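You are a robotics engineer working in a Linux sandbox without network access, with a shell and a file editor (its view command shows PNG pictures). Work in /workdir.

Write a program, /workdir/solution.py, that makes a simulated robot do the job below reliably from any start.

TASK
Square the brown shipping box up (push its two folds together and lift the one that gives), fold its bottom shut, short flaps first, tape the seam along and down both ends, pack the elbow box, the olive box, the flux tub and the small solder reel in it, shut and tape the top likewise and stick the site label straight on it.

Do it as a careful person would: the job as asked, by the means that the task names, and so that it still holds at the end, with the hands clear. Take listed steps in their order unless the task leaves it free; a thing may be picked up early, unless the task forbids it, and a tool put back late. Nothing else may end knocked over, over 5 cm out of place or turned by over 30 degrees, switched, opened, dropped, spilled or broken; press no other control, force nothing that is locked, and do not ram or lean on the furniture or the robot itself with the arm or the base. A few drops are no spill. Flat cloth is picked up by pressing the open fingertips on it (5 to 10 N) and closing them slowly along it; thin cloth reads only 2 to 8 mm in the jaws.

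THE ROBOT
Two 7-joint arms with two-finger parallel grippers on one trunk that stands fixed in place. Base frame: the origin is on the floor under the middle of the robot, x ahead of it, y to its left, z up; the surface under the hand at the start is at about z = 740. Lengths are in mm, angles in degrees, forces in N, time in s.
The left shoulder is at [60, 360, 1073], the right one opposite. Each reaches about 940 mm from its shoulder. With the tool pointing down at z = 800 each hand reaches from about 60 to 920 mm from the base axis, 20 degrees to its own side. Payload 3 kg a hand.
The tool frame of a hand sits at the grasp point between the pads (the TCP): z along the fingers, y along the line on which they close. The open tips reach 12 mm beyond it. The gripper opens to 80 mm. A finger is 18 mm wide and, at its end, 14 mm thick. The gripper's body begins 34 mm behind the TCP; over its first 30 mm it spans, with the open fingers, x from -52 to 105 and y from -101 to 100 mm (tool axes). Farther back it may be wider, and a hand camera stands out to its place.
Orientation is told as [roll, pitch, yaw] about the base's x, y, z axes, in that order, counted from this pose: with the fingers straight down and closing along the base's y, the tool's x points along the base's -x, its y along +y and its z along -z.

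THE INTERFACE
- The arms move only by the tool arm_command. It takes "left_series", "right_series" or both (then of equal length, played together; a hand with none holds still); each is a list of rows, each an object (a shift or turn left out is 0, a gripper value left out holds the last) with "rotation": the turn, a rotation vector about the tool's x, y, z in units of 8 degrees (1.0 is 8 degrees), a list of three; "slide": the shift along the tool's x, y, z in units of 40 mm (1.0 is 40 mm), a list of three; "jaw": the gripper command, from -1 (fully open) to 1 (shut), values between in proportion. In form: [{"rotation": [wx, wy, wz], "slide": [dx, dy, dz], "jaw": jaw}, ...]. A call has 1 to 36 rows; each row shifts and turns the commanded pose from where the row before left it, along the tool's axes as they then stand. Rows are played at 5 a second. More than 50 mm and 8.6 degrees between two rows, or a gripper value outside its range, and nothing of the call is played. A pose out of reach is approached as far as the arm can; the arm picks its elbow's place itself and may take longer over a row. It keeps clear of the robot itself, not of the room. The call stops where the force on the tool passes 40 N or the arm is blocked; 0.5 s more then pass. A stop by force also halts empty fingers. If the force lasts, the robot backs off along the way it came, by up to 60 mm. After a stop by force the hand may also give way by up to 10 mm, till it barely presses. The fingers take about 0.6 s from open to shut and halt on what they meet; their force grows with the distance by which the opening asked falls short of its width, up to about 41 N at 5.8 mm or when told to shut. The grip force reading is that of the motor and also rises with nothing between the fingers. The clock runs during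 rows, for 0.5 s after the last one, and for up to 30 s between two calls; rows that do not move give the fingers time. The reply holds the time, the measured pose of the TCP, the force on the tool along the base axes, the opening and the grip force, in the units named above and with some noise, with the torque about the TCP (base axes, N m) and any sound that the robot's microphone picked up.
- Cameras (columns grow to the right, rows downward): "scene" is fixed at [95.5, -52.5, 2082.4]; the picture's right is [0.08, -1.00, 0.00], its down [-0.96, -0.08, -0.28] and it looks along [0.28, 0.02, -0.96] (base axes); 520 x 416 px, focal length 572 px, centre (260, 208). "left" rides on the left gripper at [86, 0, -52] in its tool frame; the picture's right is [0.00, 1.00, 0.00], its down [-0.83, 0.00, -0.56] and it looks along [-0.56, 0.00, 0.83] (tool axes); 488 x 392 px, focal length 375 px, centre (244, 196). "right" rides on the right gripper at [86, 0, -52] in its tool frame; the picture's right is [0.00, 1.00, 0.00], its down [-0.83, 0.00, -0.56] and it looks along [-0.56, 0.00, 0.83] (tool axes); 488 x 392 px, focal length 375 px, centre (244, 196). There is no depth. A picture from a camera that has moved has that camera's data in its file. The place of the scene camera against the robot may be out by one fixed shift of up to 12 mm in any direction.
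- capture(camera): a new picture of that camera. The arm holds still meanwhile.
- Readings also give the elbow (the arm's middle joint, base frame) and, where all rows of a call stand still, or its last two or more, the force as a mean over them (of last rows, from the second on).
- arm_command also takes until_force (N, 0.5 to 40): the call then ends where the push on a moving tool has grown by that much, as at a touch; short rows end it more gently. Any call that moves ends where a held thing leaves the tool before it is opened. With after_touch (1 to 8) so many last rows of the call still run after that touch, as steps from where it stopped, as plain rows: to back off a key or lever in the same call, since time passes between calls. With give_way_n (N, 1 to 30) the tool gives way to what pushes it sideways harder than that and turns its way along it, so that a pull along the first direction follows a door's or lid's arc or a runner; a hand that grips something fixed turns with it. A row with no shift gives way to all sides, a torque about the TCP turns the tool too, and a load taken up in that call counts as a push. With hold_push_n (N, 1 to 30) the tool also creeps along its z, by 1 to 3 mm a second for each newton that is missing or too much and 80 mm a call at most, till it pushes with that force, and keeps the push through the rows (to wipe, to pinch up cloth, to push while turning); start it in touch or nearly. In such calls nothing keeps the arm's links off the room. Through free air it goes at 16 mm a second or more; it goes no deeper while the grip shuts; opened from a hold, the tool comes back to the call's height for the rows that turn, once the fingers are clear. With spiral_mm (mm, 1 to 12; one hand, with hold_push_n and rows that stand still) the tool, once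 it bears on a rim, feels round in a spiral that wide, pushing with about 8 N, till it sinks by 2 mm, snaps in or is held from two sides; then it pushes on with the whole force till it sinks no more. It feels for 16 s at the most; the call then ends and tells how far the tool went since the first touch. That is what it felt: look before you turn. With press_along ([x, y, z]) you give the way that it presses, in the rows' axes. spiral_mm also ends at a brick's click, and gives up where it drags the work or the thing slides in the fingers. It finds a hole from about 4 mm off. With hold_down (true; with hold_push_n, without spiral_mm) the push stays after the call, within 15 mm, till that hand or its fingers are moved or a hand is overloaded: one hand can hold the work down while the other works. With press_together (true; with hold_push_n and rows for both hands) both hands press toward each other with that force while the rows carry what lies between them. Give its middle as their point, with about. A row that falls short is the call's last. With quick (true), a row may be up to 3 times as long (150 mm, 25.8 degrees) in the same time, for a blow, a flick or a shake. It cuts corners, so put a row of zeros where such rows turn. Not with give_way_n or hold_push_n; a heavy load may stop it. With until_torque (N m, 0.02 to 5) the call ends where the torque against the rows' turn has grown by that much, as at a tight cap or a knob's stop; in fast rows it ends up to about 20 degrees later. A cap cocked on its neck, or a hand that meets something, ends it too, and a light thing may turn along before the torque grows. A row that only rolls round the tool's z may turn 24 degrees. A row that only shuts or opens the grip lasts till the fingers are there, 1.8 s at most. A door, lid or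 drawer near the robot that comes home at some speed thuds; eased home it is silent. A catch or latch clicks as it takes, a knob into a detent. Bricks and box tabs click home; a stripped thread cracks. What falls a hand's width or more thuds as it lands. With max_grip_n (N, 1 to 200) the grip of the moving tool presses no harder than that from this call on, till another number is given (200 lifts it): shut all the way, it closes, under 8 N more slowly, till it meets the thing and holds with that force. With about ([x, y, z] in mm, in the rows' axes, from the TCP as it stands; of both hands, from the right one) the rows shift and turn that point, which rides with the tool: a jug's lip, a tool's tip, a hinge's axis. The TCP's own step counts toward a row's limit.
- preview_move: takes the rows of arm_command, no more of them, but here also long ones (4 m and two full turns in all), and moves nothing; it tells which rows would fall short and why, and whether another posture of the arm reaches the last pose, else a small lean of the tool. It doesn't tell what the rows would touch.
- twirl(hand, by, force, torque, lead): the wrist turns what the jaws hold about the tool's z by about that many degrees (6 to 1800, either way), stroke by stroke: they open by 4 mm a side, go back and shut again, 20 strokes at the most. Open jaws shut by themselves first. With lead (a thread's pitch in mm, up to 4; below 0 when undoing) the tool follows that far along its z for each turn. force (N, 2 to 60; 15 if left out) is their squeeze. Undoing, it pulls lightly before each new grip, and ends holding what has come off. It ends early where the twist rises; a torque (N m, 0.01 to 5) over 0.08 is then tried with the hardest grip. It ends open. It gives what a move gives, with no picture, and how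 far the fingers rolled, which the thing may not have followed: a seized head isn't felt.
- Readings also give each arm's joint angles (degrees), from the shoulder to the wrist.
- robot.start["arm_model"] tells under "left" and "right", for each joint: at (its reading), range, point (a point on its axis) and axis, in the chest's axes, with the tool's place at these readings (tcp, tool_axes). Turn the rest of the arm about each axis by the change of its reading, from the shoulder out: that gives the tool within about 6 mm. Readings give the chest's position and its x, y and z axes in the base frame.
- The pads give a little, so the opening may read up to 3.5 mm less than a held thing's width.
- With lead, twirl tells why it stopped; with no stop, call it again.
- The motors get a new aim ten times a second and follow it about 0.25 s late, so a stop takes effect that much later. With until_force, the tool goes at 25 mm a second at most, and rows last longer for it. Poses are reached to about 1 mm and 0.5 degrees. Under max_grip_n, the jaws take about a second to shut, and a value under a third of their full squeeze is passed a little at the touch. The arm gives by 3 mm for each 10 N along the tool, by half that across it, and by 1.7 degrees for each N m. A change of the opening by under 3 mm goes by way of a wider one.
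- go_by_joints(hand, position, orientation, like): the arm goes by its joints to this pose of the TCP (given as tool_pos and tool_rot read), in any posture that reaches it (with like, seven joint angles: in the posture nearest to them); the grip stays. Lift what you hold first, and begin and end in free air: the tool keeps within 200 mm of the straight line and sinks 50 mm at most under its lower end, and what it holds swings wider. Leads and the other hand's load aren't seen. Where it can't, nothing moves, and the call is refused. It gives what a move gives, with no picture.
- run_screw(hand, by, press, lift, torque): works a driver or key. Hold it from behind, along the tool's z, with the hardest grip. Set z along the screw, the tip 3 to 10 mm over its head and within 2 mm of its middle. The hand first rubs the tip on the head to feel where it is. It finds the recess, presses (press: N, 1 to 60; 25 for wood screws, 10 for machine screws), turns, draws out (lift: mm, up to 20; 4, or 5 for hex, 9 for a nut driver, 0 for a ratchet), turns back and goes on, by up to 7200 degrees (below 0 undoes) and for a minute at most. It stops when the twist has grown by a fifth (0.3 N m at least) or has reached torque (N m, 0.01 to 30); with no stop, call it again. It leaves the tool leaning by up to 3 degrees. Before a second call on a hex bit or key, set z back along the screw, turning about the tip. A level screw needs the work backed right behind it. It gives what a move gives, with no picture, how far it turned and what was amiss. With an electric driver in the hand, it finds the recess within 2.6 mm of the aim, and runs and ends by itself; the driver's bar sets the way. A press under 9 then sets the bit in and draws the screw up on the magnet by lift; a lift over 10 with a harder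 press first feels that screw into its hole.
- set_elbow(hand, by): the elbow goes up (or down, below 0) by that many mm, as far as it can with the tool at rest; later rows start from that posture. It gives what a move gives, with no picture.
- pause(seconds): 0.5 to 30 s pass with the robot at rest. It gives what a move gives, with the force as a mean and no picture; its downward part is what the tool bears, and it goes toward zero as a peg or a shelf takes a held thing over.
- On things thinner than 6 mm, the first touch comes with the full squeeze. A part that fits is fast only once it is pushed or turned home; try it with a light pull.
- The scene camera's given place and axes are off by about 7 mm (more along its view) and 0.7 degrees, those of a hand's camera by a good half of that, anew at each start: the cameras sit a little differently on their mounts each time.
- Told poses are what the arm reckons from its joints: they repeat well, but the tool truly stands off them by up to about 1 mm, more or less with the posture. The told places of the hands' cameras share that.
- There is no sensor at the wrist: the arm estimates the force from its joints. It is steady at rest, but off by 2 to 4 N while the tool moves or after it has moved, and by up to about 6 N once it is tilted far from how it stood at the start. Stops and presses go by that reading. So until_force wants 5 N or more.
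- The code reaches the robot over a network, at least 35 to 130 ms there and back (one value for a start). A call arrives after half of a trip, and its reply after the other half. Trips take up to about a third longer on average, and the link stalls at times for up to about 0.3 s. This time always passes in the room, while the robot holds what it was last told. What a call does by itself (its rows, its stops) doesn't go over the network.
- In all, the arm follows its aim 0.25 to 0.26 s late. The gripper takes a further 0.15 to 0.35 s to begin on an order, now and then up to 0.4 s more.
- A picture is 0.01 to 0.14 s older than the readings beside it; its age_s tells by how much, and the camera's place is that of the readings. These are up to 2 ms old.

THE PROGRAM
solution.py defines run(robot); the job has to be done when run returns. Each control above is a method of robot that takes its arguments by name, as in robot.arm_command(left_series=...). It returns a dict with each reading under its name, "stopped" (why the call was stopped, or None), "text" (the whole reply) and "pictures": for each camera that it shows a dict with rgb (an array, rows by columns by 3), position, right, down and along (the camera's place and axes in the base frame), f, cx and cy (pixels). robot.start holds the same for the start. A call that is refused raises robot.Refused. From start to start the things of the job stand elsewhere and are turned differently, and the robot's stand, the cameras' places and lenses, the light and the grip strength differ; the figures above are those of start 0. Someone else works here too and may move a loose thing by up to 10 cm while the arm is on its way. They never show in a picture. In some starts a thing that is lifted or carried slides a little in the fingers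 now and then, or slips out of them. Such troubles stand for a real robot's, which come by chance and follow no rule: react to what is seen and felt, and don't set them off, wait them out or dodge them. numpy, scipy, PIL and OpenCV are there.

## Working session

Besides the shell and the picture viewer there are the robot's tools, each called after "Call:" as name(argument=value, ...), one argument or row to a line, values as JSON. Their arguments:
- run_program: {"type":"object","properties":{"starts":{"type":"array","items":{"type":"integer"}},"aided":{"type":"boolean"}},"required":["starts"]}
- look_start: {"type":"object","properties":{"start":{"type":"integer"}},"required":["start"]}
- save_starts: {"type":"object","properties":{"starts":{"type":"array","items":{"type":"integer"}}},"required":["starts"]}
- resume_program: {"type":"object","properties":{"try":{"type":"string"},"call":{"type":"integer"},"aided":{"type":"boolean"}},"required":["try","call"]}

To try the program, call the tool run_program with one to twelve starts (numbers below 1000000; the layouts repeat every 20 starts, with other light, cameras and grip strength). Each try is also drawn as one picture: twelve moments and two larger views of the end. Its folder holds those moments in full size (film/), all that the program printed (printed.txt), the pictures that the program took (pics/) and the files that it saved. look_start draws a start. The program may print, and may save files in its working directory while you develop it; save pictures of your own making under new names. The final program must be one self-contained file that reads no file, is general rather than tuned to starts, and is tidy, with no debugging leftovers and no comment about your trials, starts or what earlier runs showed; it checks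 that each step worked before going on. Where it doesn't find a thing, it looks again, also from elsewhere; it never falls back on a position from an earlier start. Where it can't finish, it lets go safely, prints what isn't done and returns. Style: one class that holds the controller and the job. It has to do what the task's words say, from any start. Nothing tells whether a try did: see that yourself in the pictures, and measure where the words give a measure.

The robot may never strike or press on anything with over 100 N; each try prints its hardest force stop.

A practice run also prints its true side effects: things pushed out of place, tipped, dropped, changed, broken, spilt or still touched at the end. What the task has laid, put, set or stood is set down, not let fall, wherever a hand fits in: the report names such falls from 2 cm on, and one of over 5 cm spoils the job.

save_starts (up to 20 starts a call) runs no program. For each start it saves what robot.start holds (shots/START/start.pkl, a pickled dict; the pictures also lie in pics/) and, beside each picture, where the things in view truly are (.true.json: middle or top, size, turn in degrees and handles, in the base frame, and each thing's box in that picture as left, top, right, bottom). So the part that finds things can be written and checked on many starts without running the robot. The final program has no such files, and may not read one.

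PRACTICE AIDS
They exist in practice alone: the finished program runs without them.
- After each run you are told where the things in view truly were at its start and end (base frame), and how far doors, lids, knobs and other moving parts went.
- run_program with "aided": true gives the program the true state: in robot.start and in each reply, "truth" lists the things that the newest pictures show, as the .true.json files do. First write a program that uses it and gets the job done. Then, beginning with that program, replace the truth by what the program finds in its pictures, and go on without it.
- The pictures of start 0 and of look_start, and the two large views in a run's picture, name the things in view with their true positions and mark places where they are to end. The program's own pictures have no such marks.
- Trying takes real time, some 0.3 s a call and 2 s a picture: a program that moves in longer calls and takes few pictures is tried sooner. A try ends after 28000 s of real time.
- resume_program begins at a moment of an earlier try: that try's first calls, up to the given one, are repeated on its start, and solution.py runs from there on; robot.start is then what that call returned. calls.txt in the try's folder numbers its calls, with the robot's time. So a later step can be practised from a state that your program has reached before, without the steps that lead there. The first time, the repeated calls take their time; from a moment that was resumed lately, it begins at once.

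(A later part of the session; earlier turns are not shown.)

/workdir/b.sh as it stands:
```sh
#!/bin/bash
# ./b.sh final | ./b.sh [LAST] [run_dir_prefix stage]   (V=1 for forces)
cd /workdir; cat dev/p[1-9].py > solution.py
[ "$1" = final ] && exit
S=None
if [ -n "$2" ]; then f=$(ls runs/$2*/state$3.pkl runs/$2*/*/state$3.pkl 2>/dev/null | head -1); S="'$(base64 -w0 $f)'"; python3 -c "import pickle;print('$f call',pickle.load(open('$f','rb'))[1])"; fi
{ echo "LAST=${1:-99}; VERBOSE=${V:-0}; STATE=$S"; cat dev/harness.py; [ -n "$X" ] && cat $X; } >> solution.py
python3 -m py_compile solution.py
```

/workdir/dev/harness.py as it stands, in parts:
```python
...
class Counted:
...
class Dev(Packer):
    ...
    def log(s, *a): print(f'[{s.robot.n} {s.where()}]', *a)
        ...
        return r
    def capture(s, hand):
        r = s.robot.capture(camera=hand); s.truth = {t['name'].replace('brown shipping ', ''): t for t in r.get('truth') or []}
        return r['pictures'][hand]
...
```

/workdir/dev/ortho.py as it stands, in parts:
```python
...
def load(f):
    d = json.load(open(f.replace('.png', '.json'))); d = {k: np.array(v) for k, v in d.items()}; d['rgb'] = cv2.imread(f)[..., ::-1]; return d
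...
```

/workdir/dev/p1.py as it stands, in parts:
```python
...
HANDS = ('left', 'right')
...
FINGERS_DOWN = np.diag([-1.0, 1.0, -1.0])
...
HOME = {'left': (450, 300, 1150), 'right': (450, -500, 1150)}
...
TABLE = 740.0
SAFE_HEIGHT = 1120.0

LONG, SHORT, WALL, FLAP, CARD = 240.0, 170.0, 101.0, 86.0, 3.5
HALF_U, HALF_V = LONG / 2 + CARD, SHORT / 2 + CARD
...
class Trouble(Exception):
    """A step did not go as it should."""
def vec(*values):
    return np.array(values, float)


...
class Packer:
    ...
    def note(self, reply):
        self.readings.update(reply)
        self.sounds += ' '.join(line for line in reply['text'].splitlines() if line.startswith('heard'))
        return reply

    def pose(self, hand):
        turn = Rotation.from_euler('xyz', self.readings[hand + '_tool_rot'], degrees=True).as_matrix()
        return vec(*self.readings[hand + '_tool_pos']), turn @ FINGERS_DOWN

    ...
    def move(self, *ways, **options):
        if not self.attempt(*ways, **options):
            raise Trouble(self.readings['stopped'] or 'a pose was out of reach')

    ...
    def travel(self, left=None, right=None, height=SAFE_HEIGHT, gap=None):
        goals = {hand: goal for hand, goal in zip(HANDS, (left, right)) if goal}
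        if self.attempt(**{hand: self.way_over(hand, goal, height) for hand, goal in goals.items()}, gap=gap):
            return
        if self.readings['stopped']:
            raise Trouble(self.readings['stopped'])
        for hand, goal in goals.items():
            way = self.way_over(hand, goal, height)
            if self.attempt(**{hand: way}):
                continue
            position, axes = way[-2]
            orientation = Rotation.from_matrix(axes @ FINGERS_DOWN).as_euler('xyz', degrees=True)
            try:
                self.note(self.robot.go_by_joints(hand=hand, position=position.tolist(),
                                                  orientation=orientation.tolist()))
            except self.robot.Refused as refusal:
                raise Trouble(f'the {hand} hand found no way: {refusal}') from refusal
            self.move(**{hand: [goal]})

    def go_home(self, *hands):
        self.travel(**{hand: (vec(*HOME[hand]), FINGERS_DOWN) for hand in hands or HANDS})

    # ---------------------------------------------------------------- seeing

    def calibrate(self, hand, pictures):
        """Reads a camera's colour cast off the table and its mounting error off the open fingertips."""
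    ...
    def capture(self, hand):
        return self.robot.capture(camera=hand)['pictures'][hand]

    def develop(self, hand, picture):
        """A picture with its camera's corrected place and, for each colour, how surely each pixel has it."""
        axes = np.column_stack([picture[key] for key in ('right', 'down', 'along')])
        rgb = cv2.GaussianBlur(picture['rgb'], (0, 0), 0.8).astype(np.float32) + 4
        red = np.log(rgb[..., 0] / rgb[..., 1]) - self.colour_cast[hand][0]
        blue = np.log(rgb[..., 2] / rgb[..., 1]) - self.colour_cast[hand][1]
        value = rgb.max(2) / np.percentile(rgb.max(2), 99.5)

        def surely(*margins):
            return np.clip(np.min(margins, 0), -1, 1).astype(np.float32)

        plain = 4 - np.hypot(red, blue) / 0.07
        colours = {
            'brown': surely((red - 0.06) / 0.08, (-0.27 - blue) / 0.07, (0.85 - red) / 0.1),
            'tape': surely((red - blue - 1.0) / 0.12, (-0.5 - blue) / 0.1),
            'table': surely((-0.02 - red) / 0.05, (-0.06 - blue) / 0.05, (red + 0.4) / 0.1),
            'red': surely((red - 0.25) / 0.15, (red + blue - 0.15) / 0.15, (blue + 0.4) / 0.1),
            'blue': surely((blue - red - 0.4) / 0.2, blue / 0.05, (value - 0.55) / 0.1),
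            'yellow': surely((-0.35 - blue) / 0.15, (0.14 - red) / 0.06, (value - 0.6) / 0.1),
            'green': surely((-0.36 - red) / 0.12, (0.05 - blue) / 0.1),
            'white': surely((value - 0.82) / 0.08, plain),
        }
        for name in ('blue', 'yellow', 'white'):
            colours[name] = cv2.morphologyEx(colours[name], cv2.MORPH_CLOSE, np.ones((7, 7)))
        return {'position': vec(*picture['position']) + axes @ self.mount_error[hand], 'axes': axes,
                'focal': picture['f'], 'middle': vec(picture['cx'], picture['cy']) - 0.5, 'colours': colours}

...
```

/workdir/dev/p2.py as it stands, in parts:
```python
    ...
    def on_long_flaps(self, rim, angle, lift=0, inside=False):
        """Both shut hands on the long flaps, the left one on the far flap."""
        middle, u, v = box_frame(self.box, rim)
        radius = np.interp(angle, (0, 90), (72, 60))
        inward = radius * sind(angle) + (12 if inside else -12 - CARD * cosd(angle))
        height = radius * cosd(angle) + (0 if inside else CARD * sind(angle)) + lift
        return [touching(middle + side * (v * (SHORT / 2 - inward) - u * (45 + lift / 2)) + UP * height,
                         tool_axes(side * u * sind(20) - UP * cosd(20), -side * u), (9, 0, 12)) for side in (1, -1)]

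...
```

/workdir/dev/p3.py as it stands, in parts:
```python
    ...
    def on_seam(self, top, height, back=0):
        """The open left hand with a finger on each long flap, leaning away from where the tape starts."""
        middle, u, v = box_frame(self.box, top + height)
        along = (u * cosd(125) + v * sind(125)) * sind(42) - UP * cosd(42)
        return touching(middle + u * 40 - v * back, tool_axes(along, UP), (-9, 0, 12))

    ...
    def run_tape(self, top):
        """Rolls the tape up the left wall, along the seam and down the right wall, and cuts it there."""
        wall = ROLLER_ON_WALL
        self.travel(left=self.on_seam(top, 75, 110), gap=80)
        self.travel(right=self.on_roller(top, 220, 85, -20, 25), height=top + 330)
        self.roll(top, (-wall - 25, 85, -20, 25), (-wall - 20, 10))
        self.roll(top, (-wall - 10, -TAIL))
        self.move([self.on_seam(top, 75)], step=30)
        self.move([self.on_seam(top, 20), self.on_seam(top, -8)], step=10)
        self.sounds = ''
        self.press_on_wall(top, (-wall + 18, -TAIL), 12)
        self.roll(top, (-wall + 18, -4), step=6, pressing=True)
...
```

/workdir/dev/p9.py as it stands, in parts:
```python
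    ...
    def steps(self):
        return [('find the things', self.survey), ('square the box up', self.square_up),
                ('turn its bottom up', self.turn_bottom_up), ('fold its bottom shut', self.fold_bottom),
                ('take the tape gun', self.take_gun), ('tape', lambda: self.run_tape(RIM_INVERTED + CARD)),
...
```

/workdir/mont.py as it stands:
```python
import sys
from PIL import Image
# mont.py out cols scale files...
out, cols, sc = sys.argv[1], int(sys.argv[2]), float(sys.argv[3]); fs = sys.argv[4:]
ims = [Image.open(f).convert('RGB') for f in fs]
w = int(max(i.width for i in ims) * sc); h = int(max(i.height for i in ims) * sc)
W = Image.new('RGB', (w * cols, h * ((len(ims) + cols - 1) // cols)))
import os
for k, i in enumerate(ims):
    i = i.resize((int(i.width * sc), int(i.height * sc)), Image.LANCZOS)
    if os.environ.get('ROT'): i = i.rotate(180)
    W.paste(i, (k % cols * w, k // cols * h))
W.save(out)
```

```bash
cd /workdir && python3 - <<'E'
import pickle,json,numpy as np
for i in range(20):
    d=pickle.load(open(f'shots/{i}/start.pkl','rb'))
    th={}
    for c in ['scene','left','right']:
        for t in json.load(open(f'shots/{i}/pics/000_{c}.true.json'))['things']: th[t['name']]=t
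    print(i,d['chest position'],*[(n[:3],th[n]['centre'][:2],round(np.hypot(th[n]['centre'][0]-60,th[n]['centre'][1]-360))) for n in ('elbow box','olive box','flux tub','small solder reel','site label') if n in th],th.get('site label',{}).get('yaw'))
E
grep -n "hover\|seen\|gap\|down\|found" runs/055_start9/printed.txt | head -20; python3 mont.py v/a.png 3 1 runs/055_start9/film/1[01]*.png runs/055_start9/pics/*_left.png; ls runs/055_start9/pics/*_left.png
```

```text
0 [0.0, 0.1, 1073.0] ('elb', [354.0, 299.0], 300) ('oli', [461.0, 220.0], 425) ('flu', [454.0, 310.0], 397) ('sma', [359.0, 209.0], 335) ('sit', [590.0, 61.0], 609) -108.0
1 [0.0, 0.1, 1073.1] ('elb', [623.0, 253.0], 573) ('oli', [545.0, 146.0], 530) ('flu', [635.0, 154.0], 611) ('sma', [533.0, 248.0], 486) ('sit', [762.0, 26.0], 777) -84.0
2 [0.0, -0.1, 1072.9] ('elb', [415.0, 194.0], 392) ('oli', [525.0, 267.0], 474) ('flu', [438.0, 291.0], 384) ('sma', [501.0, 167.0], 481) ('sit', [675.0, 143.0], 652) -80.0
3 [0.1, -0.0, 1073.0] ('elb', [404.0, 86.0], 440) ('oli', [484.0, 192.0], 456) ('flu', [394.0, 186.0], 377) ('sma', [494.0, 91.0], 511) ('sit', [663.0, 139.0], 642) -66.0
4 [-0.1, 0.1, 1073.0] ('elb', [593.0, 217.0], 552) ('oli', [508.0, 116.0], 510) ('flu', [598.0, 117.0], 590) ('sma', [503.0, 217.0], 466) ('sit', [760.0, 102.0], 746) -109.0
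5 [-0.0, 0.1, 1073.1] ('elb', [335.0, 120.0], 365) ('oli', [455.0, 177.0], 435) ('flu', [373.0, 213.0], 346) ('sma', [417.0, 82.0], 452) ('sit', [597.0, 27.0], 632) -69.0
6 [0.0, 0.0, 1073.2] ('elb', [452.0, 174.0], 434) ('oli', [375.0, 66.0], 431) ('flu', [465.0, 75.0], 495) ('sit', [598.0, 82.0], 606) -104.0
7 [0.0, 0.2, 1073.0] ('elb', [401.0, 276.0], 351) ('oli', [456.0, 155.0], 446) ('flu', [493.0, 237.0], 450) ('sma', [362.0, 194.0], 345) ('sit', [638.0, 89.0], 638) -62.0
8 [-0.3, -0.1, 1072.9] ('elb', [491.0, 230.0], 450) ('oli', [411.0, 125.0], 422) ('flu', [501.0, 131.0], 497) ('sma', [401.0, 227.0], 366) ('sit', [628.0, 160.0], 602) -104.0
9 [0.1, 0.2, 1073.0] ('elb', [450.0, 225.0], 413) ('oli', [360.0, 128.0], 379) ('flu', [450.0, 125.0], 455) ('sma', [360.0, 230.0], 327) ('sit', [589.0, 140.0], 573) -90.0
10 [-0.0, -0.1, 1073.0] ('elb', [432.0, 214.0], 400) ('oli', [539.0, 290.0], 484) ('flu', [452.0, 312.0], 395) ('sma', [519.0, 190.0], 489) ('sit', [669.0, 223.0], 624) -74.0
11 [-0.0, 0.0, 1073.0] ('elb', [444.0, 267.0], 395) ('flu', [346.0, 246.0], 308) ('sma', [429.0, 356.0], 369) ('sit', [614.0, 183.0], 582) -96.0
12 [0.1, 0.1, 1072.9] ('elb', [516.0, 337.0], 457) ('oli', [408.0, 260.0], 362) ('flu', [496.0, 239.0], 452) ('sma', [429.0, 360.0], 369) ('sit', [675.0, 148.0], 651) -63.0
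13 [-0.0, 0.1, 1073.1] ('elb', [429.0, 324.0], 371) ('oli', [482.0, 203.0], 450) ('flu', [521.0, 284.0], 467) ('sma', [388.0, 244.0], 348) ('sit', [649.0, 174.0], 618) -96.0
14 [-0.1, 0.0, 1072.9] ('elb', [438.0, 370.0], 378) ('oli', [382.0, 251.0], 340) ('flu', [468.0, 275.0], 417) ('sma', [351.0, 348.0], 291) ('sit', [599.0, 202.0], 562) -101.0
15 [0.0, -0.2, 1072.8] ('elb', [422.0, 160.0], 414) ('oli', [345.0, 52.0], 420) ('flu', [435.0, 61.0], 480) ('sma', [332.0, 153.0], 342) ('sit', [615.0, 90.0], 617) -119.0
16 [0.1, -0.1, 1073.0] ('elb', [466.0, 238.0], 424) ('oli', [371.0, 147.0], 377) ('flu', [460.0, 138.0], 457) ('sma', [376.0, 248.0], 335) ('sit', [664.0, 73.0], 669) -75.0
17 [0.1, -0.0, 1072.9] ('elb', [359.0, 72.0], 415) ('oli', [448.0, 170.0], 432) ('flu', [358.0, 172.0], 352) ('sma', [449.0, 68.0], 486) ('sit', [589.0, 90.0], 594) -90.0
18 [0.1, -0.1, 1072.9] ('elb', [500.0, 263.0], 451) ('oli', [375.0, 308.0], 319) ('flu', [407.0, 224.0], 373) ('sma', [470.0, 348.0], 410) ('sit', [671.0, 218.0], 627) -86.0
19 [-0.0, -0.2, 1073.0] ('elb', [485.0, 100.0], 498) ('oli', [386.0, 188.0], 369) ('flu', [385.0, 98.0], 417) ('sma', [488.0, 190.0], 461) ('sit', [635.0, 61.0], 648) -110.0
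2:[129] found elbow box [450.3 227.6 270.2] true [450.0, 225.0, 764.0] -90.0 
3:  hover [450.8 225.6 269.7] [450.3 241.6 775. ] 48
4:  gap 47.7
7:  down [ 0.3 -0.1  0.4]
8:  seen None [ 528.9 -162.3  774.5]
10:[142] found olive box [361.1 130.1 270.4] true [360.0, 128.0, 760.0] -90.0 
11:  hover [360.6 128.7 270.7] [361.1 136.1 767. ] 40
12:  gap 39.6
15:  down [ 0.1 -0.   0.1]
16:  seen None [ 456.9 -161.6  766.5]
18:[155] found flux tub [450.9 127.1   2. ] true [450.0, 125.0, 764.0] -90.0 
19:  hover [446.9 126.4  -1.5] [450.9 127.1 775. ] 52
20:  gap 51.1
23:  down [ 0.3 -0.4  0.9]
24:  seen [ 517.8 -160.5    0.6] [ 521.9 -162.2  814.5]
26:[168] found small solder reel [359.8 233.8   1. ] true [360.0, 230.0, 759.0] -90.0 
28:  hover None [359.8 233.8 765. ] 52
30:  gap 52.5
33:  down [ 1.   0.6 -0.3]
34:  seen [ 458.8 -161.7    5.9] [ 459.9 -161.6  796.5]
runs/055_start9/pics/164_left.png
runs/055_start9/pics/166_left.png
runs/055_start9/pics/176_left.png
runs/055_start9/pics/179_left.png
runs/055_start9/pics/181_left.png
runs/055_start9/pics/191_left.png
runs/055_start9/pics/193_left.png
runs/055_start9/pics/195_left.png
runs/055_start9/pics/205_left.png
runs/055_start9/pics/207_left.png
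runs/055_start9/pics/209_left.png
runs/055_start9/pics/219_left.png
```

View /workdir/v/a.png

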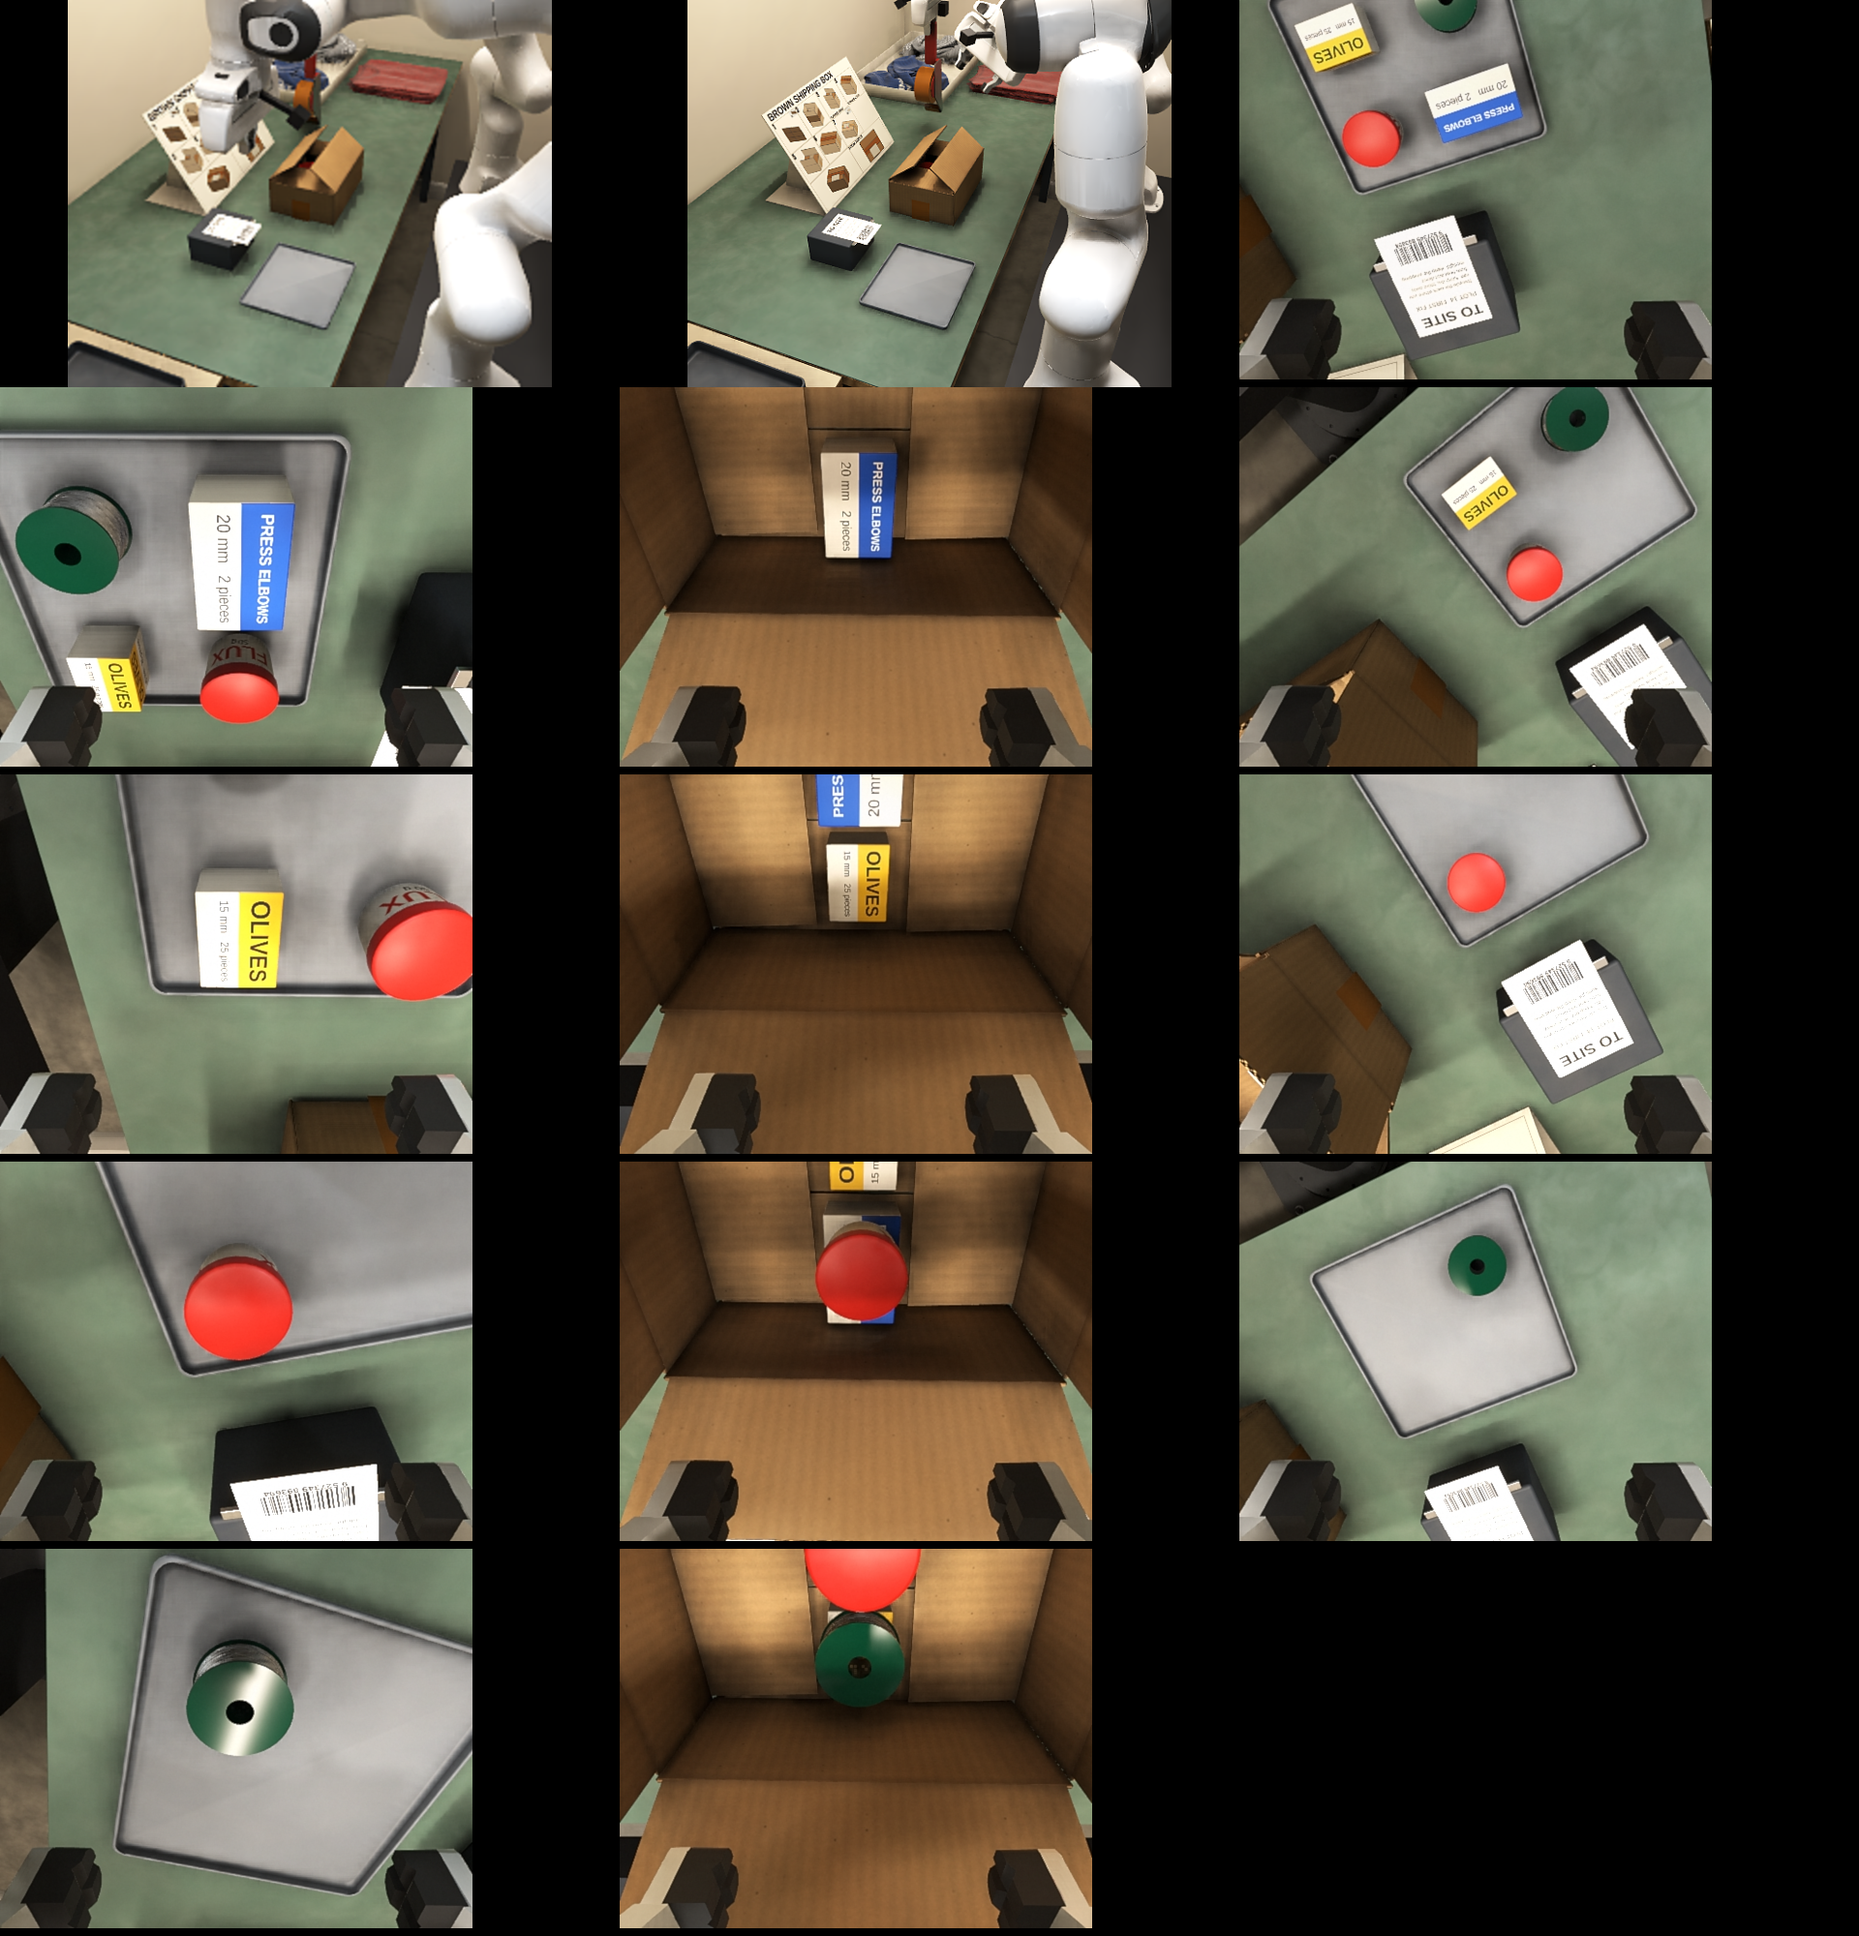

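```bash
cd /workdir
python3 - <<'E'
p=open('dev/p1.py').read()
p=p.replace("""        self.travel(**{hand: (vec(*HOME[hand]), FINGERS_DOWN) for hand in hands or HANDS})
""","""        self.travel(**{hand: (vec(*HOME[hand]), FINGERS_DOWN) for hand in hands or HANDS})
        for hand in hands or HANDS:
            if self.readings[hand + '_elbow'][2] < ELBOW_UP:
                self.note(self.robot.set_elbow(hand=hand, by=300))
""").replace("SAFE_HEIGHT = 1120.0\n","SAFE_HEIGHT = 1120.0\nELBOW_UP = 1375.0\n")
p=p.replace("""            colours[name] = cv2.morphologyEx(colours[name], cv2.MORPH_CLOSE, np.ones((7, 7)))
""","""            colours[name] = cv2.morphologyEx(colours[name], cv2.MORPH_CLOSE, np.ones((7, 7)))
        colours['green'] = cv2.morphologyEx(colours['green'], cv2.MORPH_CLOSE, np.ones((35, 35)))
""")
open('dev/p1.py','w').write(p)
p=open('dev/p2.py').read()
p=p.replace("the left one on the far flap","the left one on the near flap").replace("middle + side * (v * (SHORT / 2 - inward) - u * (45 + lift / 2))","middle - side * (v * (SHORT / 2 - inward) + u * (45 + lift / 2))")
open('dev/p2.py','w').write(p)
p=open('dev/p3.py').read()
p=p.replace("self.travel(left=self.on_seam(top, 75, 110), gap=80)","self.travel(left=self.on_seam(top, 75, 110), height=top + 130, gap=80)")
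open('dev/p3.py','w').write(p)
p=open('dev/harness.py').read()
p=p.replace("        return reply\n","        if 'elbow' in reply['text'][:60]: s.log(reply['text'][:100], reply['left_elbow'], reply['right_elbow'])\n        return reply\n",1)
open('dev/harness.py','w').write(p)
E
V=1 ./b.sh 18 055 14
```

```text
runs/055_start9/state14.pkl call 179
```

Call:
resume_program(
  try="055_start9",
  call=179,
  aided=true,
)

```text
start 9: the program ran to its end; ended at 594 s after 41 calls; force stops 0; side effects: order gun is still touched; picture: runs/056_start9/film.png
truly, at the start (base frame, mm): brown shipping box middle [445.0, -85.0, 742.0], turned -90.0 degrees; elbow box middle [450.0, 225.0, 764.0], turned -90.0 degrees; brown shipping box inside top [400.0, -85.0, 828.0], turned -90.0 degrees; olive box middle [360.0, 128.0, 760.0], turned -90.0 degrees; flux tub middle [450.0, 125.0, 764.0], turned -90.0 degrees; small solder reel middle [360.0, 230.0, 759.0], turned -90.0 degrees; site label middle [589.0, 140.0, 815.0], turned -90.0 degrees; brown shipping box front top flap middle [539.0, -85.0, 742.0], turned to 0.0 degrees (shut 90.0, open 0.0); brown shipping box back top flap middle [539.0, -255.0, 752.0], turned to 0.0 degrees (shut 90.0, open 0.0); brown shipping box left top flap middle [535.0, -50.0, 749.0], turned to 0.0 degrees (shut 90.0, open 0.0); shipping box leaflet middle [815.0, -170.0, 873.0], turned -90.0 degrees; brown shipping box back wall middle [445.0, -255.0, 752.0], turned to 178.0 degrees (shut 90.0, open 0.0); brown shipping box left wall middle [445.0, -50.0, 749.0], turned to 2.0 degrees (shut 90.0, open 0.0); brown shipping box front bottom flap middle [351.0, -85.0, 742.0], turned to 0.0 degrees (shut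 90.0, open 0.0); brown shipping box left bottom flap middle [355.0, -50.0, 749.0], turned to 0.0 degrees (shut 90.0, open 0.0); brown shipping box back bottom flap middle [351.0, -255.0, 752.0], turned to 0.0 degrees (shut 90.0, open 0.0)
truly, at the end (base frame, mm): olive box middle [455.0, -160.0, 759.0], turned 179.0 degrees; flux tub middle [520.0, -163.0, 803.0], turned -78.0 degrees; small solder reel middle [458.0, -160.0, 790.0], turned 163.0 degrees; site label middle [589.0, 140.0, 815.0], turned -90.0 degrees; brown shipping box back top flap middle [446.0, -164.0, 843.0], turned to 90.3 degrees (shut 90.0, open 0.0); brown shipping box back wall middle [402.0, -162.0, 792.0], turned to 92.2 degrees (shut 90.0, open 0.0); brown shipping box right top flap middle [485.0, -240.0, 839.0], turned to 90.0 degrees (shut 90.0, open 0.0); red tape gun middle [492.0, -21.0, 1000.0], turned 74.0 degrees; brown shipping box back bottom flap middle [446.0, -164.0, 742.0], turned to 90.0 degrees (shut 90.0, open 0.0); brown shipping box front top flap middle [533.0, -160.0, 843.0], turned to 90.2 degrees (shut 90.0, open 0.0); brown shipping box right wall middle [486.0, -284.0, 792.0], turned to 87.8 degrees (shut 90.0, open 0.0); brown shipping box left top flap middle [493.0, -83.0, 839.0], turned to 90.0 degrees (shut 90.0, open 0.0); brown shipping box right bottom flap middle [485.0, -241.0, 745.0], turned to 89.7 degrees (shut 90.0, open 0.0); brown shipping box front bottom flap middle [533.0, -160.0, 742.0], turned to 90.0 degrees (shut 90.0, open 0.0); brown shipping box left bottom flap middle [493.0, -83.0, 745.0], turned to 89.7 degrees (shut 90.0, open 0.0); brown shipping box left wall middle [493.0, -40.0, 792.0], turned to 87.8 degrees (shut 90.0,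 open 0.0)
truly, parts that move: brown shipping box front top flap turns from 90 (shut) to 0 (open) degrees: 0 at the start, -22.2 to 90.2 on the way, 90.2 at the end; brown shipping box back top flap turns from 90 (shut) to 0 (open) degrees: 0 at the start, -22 to 90.3 on the way, 90.3 at the end; brown shipping box left top flap turns from 90 (shut) to 0 (open) degrees: 0 at the start, 0 to 146.8 on the way, 90 at the end; brown shipping box back wall turns from 90 (shut) to 0 (open) degrees: 178 at the start, 92.2 to 178 on the way, 92.2 at the end; brown shipping box left wall turns from 90 (shut) to 0 (open) degrees: 2 at the start, 2 to 87.8 on the way, 87.8 at the end; brown shipping box front bottom flap turns from 90 (shut) to 0 (open) degrees: 0 at the start, 0 to 90.2 on the way, 90 at the end; brown shipping box left bottom flap turns from 90 (shut) to 0 (open) degrees: 0 at the start, 0 to 89.9 on the way, 89.7 at the end; brown shipping box back bottom flap turns from 90 (shut) to 0 (open) degrees: 0 at the start, 0 to 90 on the way, 90 at the end
== 14 fold top (call 179)
[181 go_home:283] right hand out of reach, approached as far as the arm can: row 1
[181 go_home:283] LIMIT right [ 138.2   27.8 -161.4  133.5    8.7   73.2  -27.6]
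[183] found box [ 489.3 -161.9   -0.5] true None None btf=-22 bw=92 ftf=-22 lw=88 rw=88
0 [ 489.3 -161.9   -0.5]
[187 fold_flaps:615] F [-1.5 -5.2  1.8] [2.6 6.1 2.2] 79.9 79.9
[189 fold_flaps:618] F [ 0.   0.  -0.3] [ 1.2 -0.9 -0.4] 79.9 79.9
[192 fold_flaps:623] F [-3.1 -0.2  6.9] [3.3 0.2 8. ] 0.0 0.0
[193 fold_flaps:629] F [2.3 1.2 5.6] [-2.9 -1.6  6.9] 0.0 0.0
[195 fold_flaps:631] F [-1.3  0.3  0.1] [ 0.5 -2.1 -1.1] 0.0 0.0
[197 go_home:283] right hand out of reach, approached as far as the arm can: row 1
[199] found box [ 488.8 -161.8   -1.7] true None None bbf=90 btf=51 bw=92 ftf=53 ltf=89 lw=88 rbf=90 rtf=90 rw=88
== 15 gun (call 199)
[201] found tape gun [ 464.2 -487.3    0.9] true None None 
[203 take_gun:657] LIMIT right [ 118.7  -16.5 -162.4  161.8  -66.5    5.2 -159. ]
[205 take_gun:661] F [-1.2 -0.7  0.2] [ 0.6  0.1 -4.2] 0.0 21.8
[208 take_gun:664] STOP stopped in row 7 (right hand): the force on the tool changed by as much as was asked; the commanded pose now l [ 449.4  299.5 1150.9] [ 647.8 -501.2 1023.6]
271.0 [ 1.3 -0.7 -3.1]
core [ 20.8 -28.2 163. ] 72.47285344095985 (32.920475006103516, 133.8012237548828)
[-10.2  32.5 269.9]
== 16 tape top (call 210)
[212 travel:262] LIMIT right [ 125.2   21.2 -150.   119.1   29.2   86.9 -208.8]
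   roller [-156.1   10. ] [-158.9   12.8    1. ] 21.8
   roller [-146.1  -55. ] [-144.9  -55.3   -0.9] 21.8
[217 press_on_wall:741] heard: rip
[217 press_on_wall:741] F [-0.6  0.   9.5] [ 1.6  5.2 -5. ] 79.2 22.2
   roller [-118.1  -55. ] [-129.7  -56.2    0.4] 22.2
[218 run_tape:759] heard: snap, rip, rip
[218 run_tape:759] F [-0.2  0.9  8.8] [ 1.9  4.2 -4. ] 79.2 22.2
   roller [-118.1   -4. ] [-128.3   -3.6    0.2] 22.2
[219 run_tape:760] heard: rip, rip
[219 run_tape:760] F [0.  0.8 8.3] [1.4 1.7 8.4] 79.2 21.8
   roller [-98.1   5.   -3. ] [-99.   10.3   0.3] 21.8
[220 run_tape:761] left hand out of reach, approached as far as the arm can: row 8 (row 8: the arm would meet the other arm; short by 7.0 mm and 0.0 degrees)
TROUBLE a pose was out of reach ['<lambda>:869', 'run_tape:761']
```

```bash
cd /workdir && python3 - <<'E'
p=open('dev/p1.py').read()
p=p.replace("""            if self.readings[hand + '_elbow'][2] < ELBOW_UP:
                self.note(self.robot.set_elbow(hand=hand, by=300))
""","""            self.unwind(hand)
""").replace("ELBOW_UP = 1375.0\n","")
p=p.replace("""            position, axes = way[-2]
            orientation = Rotation.from_matrix(axes @ FINGERS_DOWN).as_euler('xyz', degrees=True)
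            try:
                self.note(self.robot.go_by_joints(hand=hand, position=position.tolist(),
                                                  orientation=orientation.tolist()))
            except self.robot.Refused as refusal:
                raise Trouble(f'the {hand} hand found no way: {refusal}') from refusal
            self.move(**{hand: [goal]})
""","""            self.swing(hand, way[-2])
            self.move(**{hand: [goal]})

    def swing(self, hand, pose, **options):
        orientation = Rotation.from_matrix(pose[1] @ FINGERS_DOWN).as_euler('xyz', degrees=True)
        try:
            self.note(self.robot.go_by_joints(hand=hand, position=pose[0].tolist(),
                                              orientation=orientation.tolist(), **options))
        except self.robot.Refused as refusal:
            raise Trouble(f'the {hand} hand found no way: {refusal}') from refusal

    def unwind(self, hand):
        \"\"\"Brings an arm whose shoulder or elbow has wound up back into its plain posture.\"\"\"
        joints = self.readings[hand + '_joint angles']
        if max(abs(joints[0]), abs(joints[2]), 2 * abs(joints[4])) > 60:
            self.swing(hand, self.pose(hand), like=[0, -15, 0, 130, 0, 60, 0])
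""")
open('dev/p1.py','w').write(p)
p=open('dev/harness.py').read()
p=p.replace("    def capture(s, hand):","    def swing(s, h, *a, **k):\n        q = vec(*s.readings[h + '_joint angles']); super().swing(h, *a, **k); s.log('swing', h, q.round(), vec(*s.readings[h + '_joint angles']).round())\n    def capture(s, hand):",1)
open('dev/harness.py','w').write(p)
E
V=1 ./b.sh 18 055 14
```

```text
runs/055_start9/state14.pkl call 179
```

Call:
resume_program(
  try="055_start9",
  call=179,
  aided=true,
)

```text
start 9: the program ran to its end; ended at 580 s after 34 calls; force stops 0; side effects: order gun is still touched; picture: runs/057_start9/film.png
truly, at the start (base frame, mm): brown shipping box middle [445.0, -85.0, 742.0], turned -90.0 degrees; elbow box middle [450.0, 225.0, 764.0], turned -90.0 degrees; brown shipping box inside top [400.0, -85.0, 828.0], turned -90.0 degrees; olive box middle [360.0, 128.0, 760.0], turned -90.0 degrees; flux tub middle [450.0, 125.0, 764.0], turned -90.0 degrees; small solder reel middle [360.0, 230.0, 759.0], turned -90.0 degrees; site label middle [589.0, 140.0, 815.0], turned -90.0 degrees; brown shipping box front top flap middle [539.0, -85.0, 742.0], turned to 0.0 degrees (shut 90.0, open 0.0); brown shipping box back top flap middle [539.0, -255.0, 752.0], turned to 0.0 degrees (shut 90.0, open 0.0); brown shipping box left top flap middle [535.0, -50.0, 749.0], turned to 0.0 degrees (shut 90.0, open 0.0); shipping box leaflet middle [815.0, -170.0, 873.0], turned -90.0 degrees; brown shipping box back wall middle [445.0, -255.0, 752.0], turned to 178.0 degrees (shut 90.0, open 0.0); brown shipping box left wall middle [445.0, -50.0, 749.0], turned to 2.0 degrees (shut 90.0, open 0.0); brown shipping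 box front bottom flap middle [351.0, -85.0, 742.0], turned to 0.0 degrees (shut 90.0, open 0.0); brown shipping box left bottom flap middle [355.0, -50.0, 749.0], turned to 0.0 degrees (shut 90.0, open 0.0); brown shipping box back bottom flap middle [351.0, -255.0, 752.0], turned to 0.0 degrees (shut 90.0, open 0.0)
truly, at the end (base frame, mm): olive box middle [454.0, -160.0, 759.0], turned 178.0 degrees; flux tub middle [520.0, -163.0, 803.0], turned -79.0 degrees; small solder reel middle [457.0, -160.0, 790.0], turned 163.0 degrees; site label middle [589.0, 140.0, 815.0], turned -90.0 degrees; brown shipping box back top flap middle [435.0, -163.0, 870.0], turned to 50.6 degrees (shut 90.0, open 0.0); brown shipping box back wall middle [402.0, -162.0, 792.0], turned to 92.2 degrees (shut 90.0, open 0.0); brown shipping box right top flap middle [485.0, -241.0, 839.0], turned to 90.2 degrees (shut 90.0, open 0.0); red tape gun middle [494.0, 39.0, 960.0], turned 2.0 degrees; brown shipping box front top flap middle [541.0, -161.0, 869.0], turned to 52.3 degrees (shut 90.0, open 0.0); brown shipping box left top flap middle [493.0, -83.0, 839.0], turned to 89.9 degrees (shut 90.0, open 0.0); brown shipping box right wall middle [485.0, -284.0, 792.0], turned to 87.8 degrees (shut 90.0, open 0.0); brown shipping box back bottom flap middle [445.0, -164.0, 742.0], turned to 90.0 degrees (shut 90.0, open 0.0); brown shipping box right bottom flap middle [485.0, -241.0, 745.0], turned to 89.8 degrees (shut 90.0, open 0.0); brown shipping box left wall middle [492.0, -40.0, 792.0], turned to 87.8 degrees (shut 90.0, open 0.0); brown shipping box left bottom flap middle [493.0, -83.0, 745.0], turned to 89.8 degrees (shut 90.0, open 0.0); brown shipping box front bottom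 flap middle [532.0, -160.0, 742.0], turned to 90.0 degrees (shut 90.0, open 0.0)
truly, parts that move: brown shipping box front top flap turns from 90 (shut) to 0 (open) degrees: 0 at the start, -22.2 to 89 on the way, 52.3 at the end; brown shipping box back top flap turns from 90 (shut) to 0 (open) degrees: 0 at the start, -22 to 86.3 on the way, 50.6 at the end; brown shipping box left top flap turns from 90 (shut) to 0 (open) degrees: 0 at the start, 0 to 148.3 on the way, 89.9 at the end; brown shipping box back wall turns from 90 (shut) to 0 (open) degrees: 178 at the start, 92.2 to 178 on the way, 92.2 at the end; brown shipping box left wall turns from 90 (shut) to 0 (open) degrees: 2 at the start, 2 to 87.8 on the way, 87.8 at the end; brown shipping box front bottom flap turns from 90 (shut) to 0 (open) degrees: 0 at the start, 0 to 90.2 on the way, 90 at the end; brown shipping box left bottom flap turns from 90 (shut) to 0 (open) degrees: 0 at the start, 0 to 89.9 on the way, 89.8 at the end; brown shipping box back bottom flap turns from 90 (shut) to 0 (open) degrees: 0 at the start, 0 to 90 on the way, 90 at the end
== 14 fold top (call 179)
[181 swing:920] swing right [  92.   48. -129.  131.   35.   85.  -52.] [ -8. -27. -10. 134.  -5.  73. -15.]
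[183] found box [ 488.6 -162.    -0.6] true None None btf=-22 bw=92 ftf=-22 lw=88 rw=88
0 [ 488.6 -162.    -0.6]
[187 fold_flaps:621] F [-0.2 -5.9  2. ] [3.5 6.5 0.5] 79.9 79.9
[189 fold_flaps:624] F [ 0.   0.1 -0.6] [ 1.4  0.2 -0.4] 79.9 79.9
[192 fold_flaps:629] F [-4.8 -1.3  6.8] [3.3 1.1 7.3] 0.0 0.0
[193 fold_flaps:635] F [ 2.  -2.3  6.6] [-2.2 -0.3  5.9] 0.0 0.0
[195 fold_flaps:637] F [-2.   0.7 -0.9] [ 1.4  0.3 -0.5] 0.0 0.0
[198] found box [ 488.2 -160.9   -1.9] true None None bbf=90 btf=51 bw=92 ftf=52 ltf=90 lw=88 rbf=90 rtf=90 rw=88
== 15 gun (call 198)
[200] found tape gun [ 464.1 -487.     1. ] true None None 
[201 travel:261] LIMIT right [  32.3    2.8  -53.5  160.3    7.    18.4 -209.3]
[202 take_gun:663] LIMIT right [ -28.8   13.1    0.3  168.1   -1.8   -1.3 -207.7]
[204 take_gun:667] F [-1.4  0.4 -0.1] [ 0.1 -1.1 -4.9] 0.0 21.8
[207 take_gun:670] STOP stopped in row 7 (right hand): the force on the tool changed by as much as was asked; the commanded pose now l [ 451.   299.  1151.1] [ 647.6 -500.9 1022.7]
270.1 [ 0.8 -0.9 -2.2]
core [ 19.3 -27.6 162.1] 72.39719308180015 (33.654869079589844, 133.5774688720703)
[-12.8  32.5 268.7]
== 16 tape top (call 209)
   roller [-156.1   10. ] [-161.4   13.7    0.3] 21.8
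[213 run_tape:760] right hand out of reach, approached as far as the arm can: row 2 (row 2: the arm would meet the other arm; short by 28.0 mm and 0.0 degrees)
TROUBLE a pose was out of reach ['<lambda>:875', 'run_tape:760', 'roll:733']
```

```bash
cd /workdir && cat > dev/x.py <<'E'
def run(robot):
    s = Dev(Counted(robot))
    for h in HANDS: print(h, s.pose(h)[0], s.readings[h+'_tool_rot'], s.readings[h+'_joint angles'], s.readings[h+'_elbow'])
    print(robot.start['text'][:1500])
E
python3 -c "
from PIL import Image
im=Image.open('/workdir/runs/057_start9/film.png'); print(im.size)
w,h=im.size; im.crop((0,int(h*0.55),w,h)).save('/workdir/v/a.png')"
```

```text
(1280, 1000)
```

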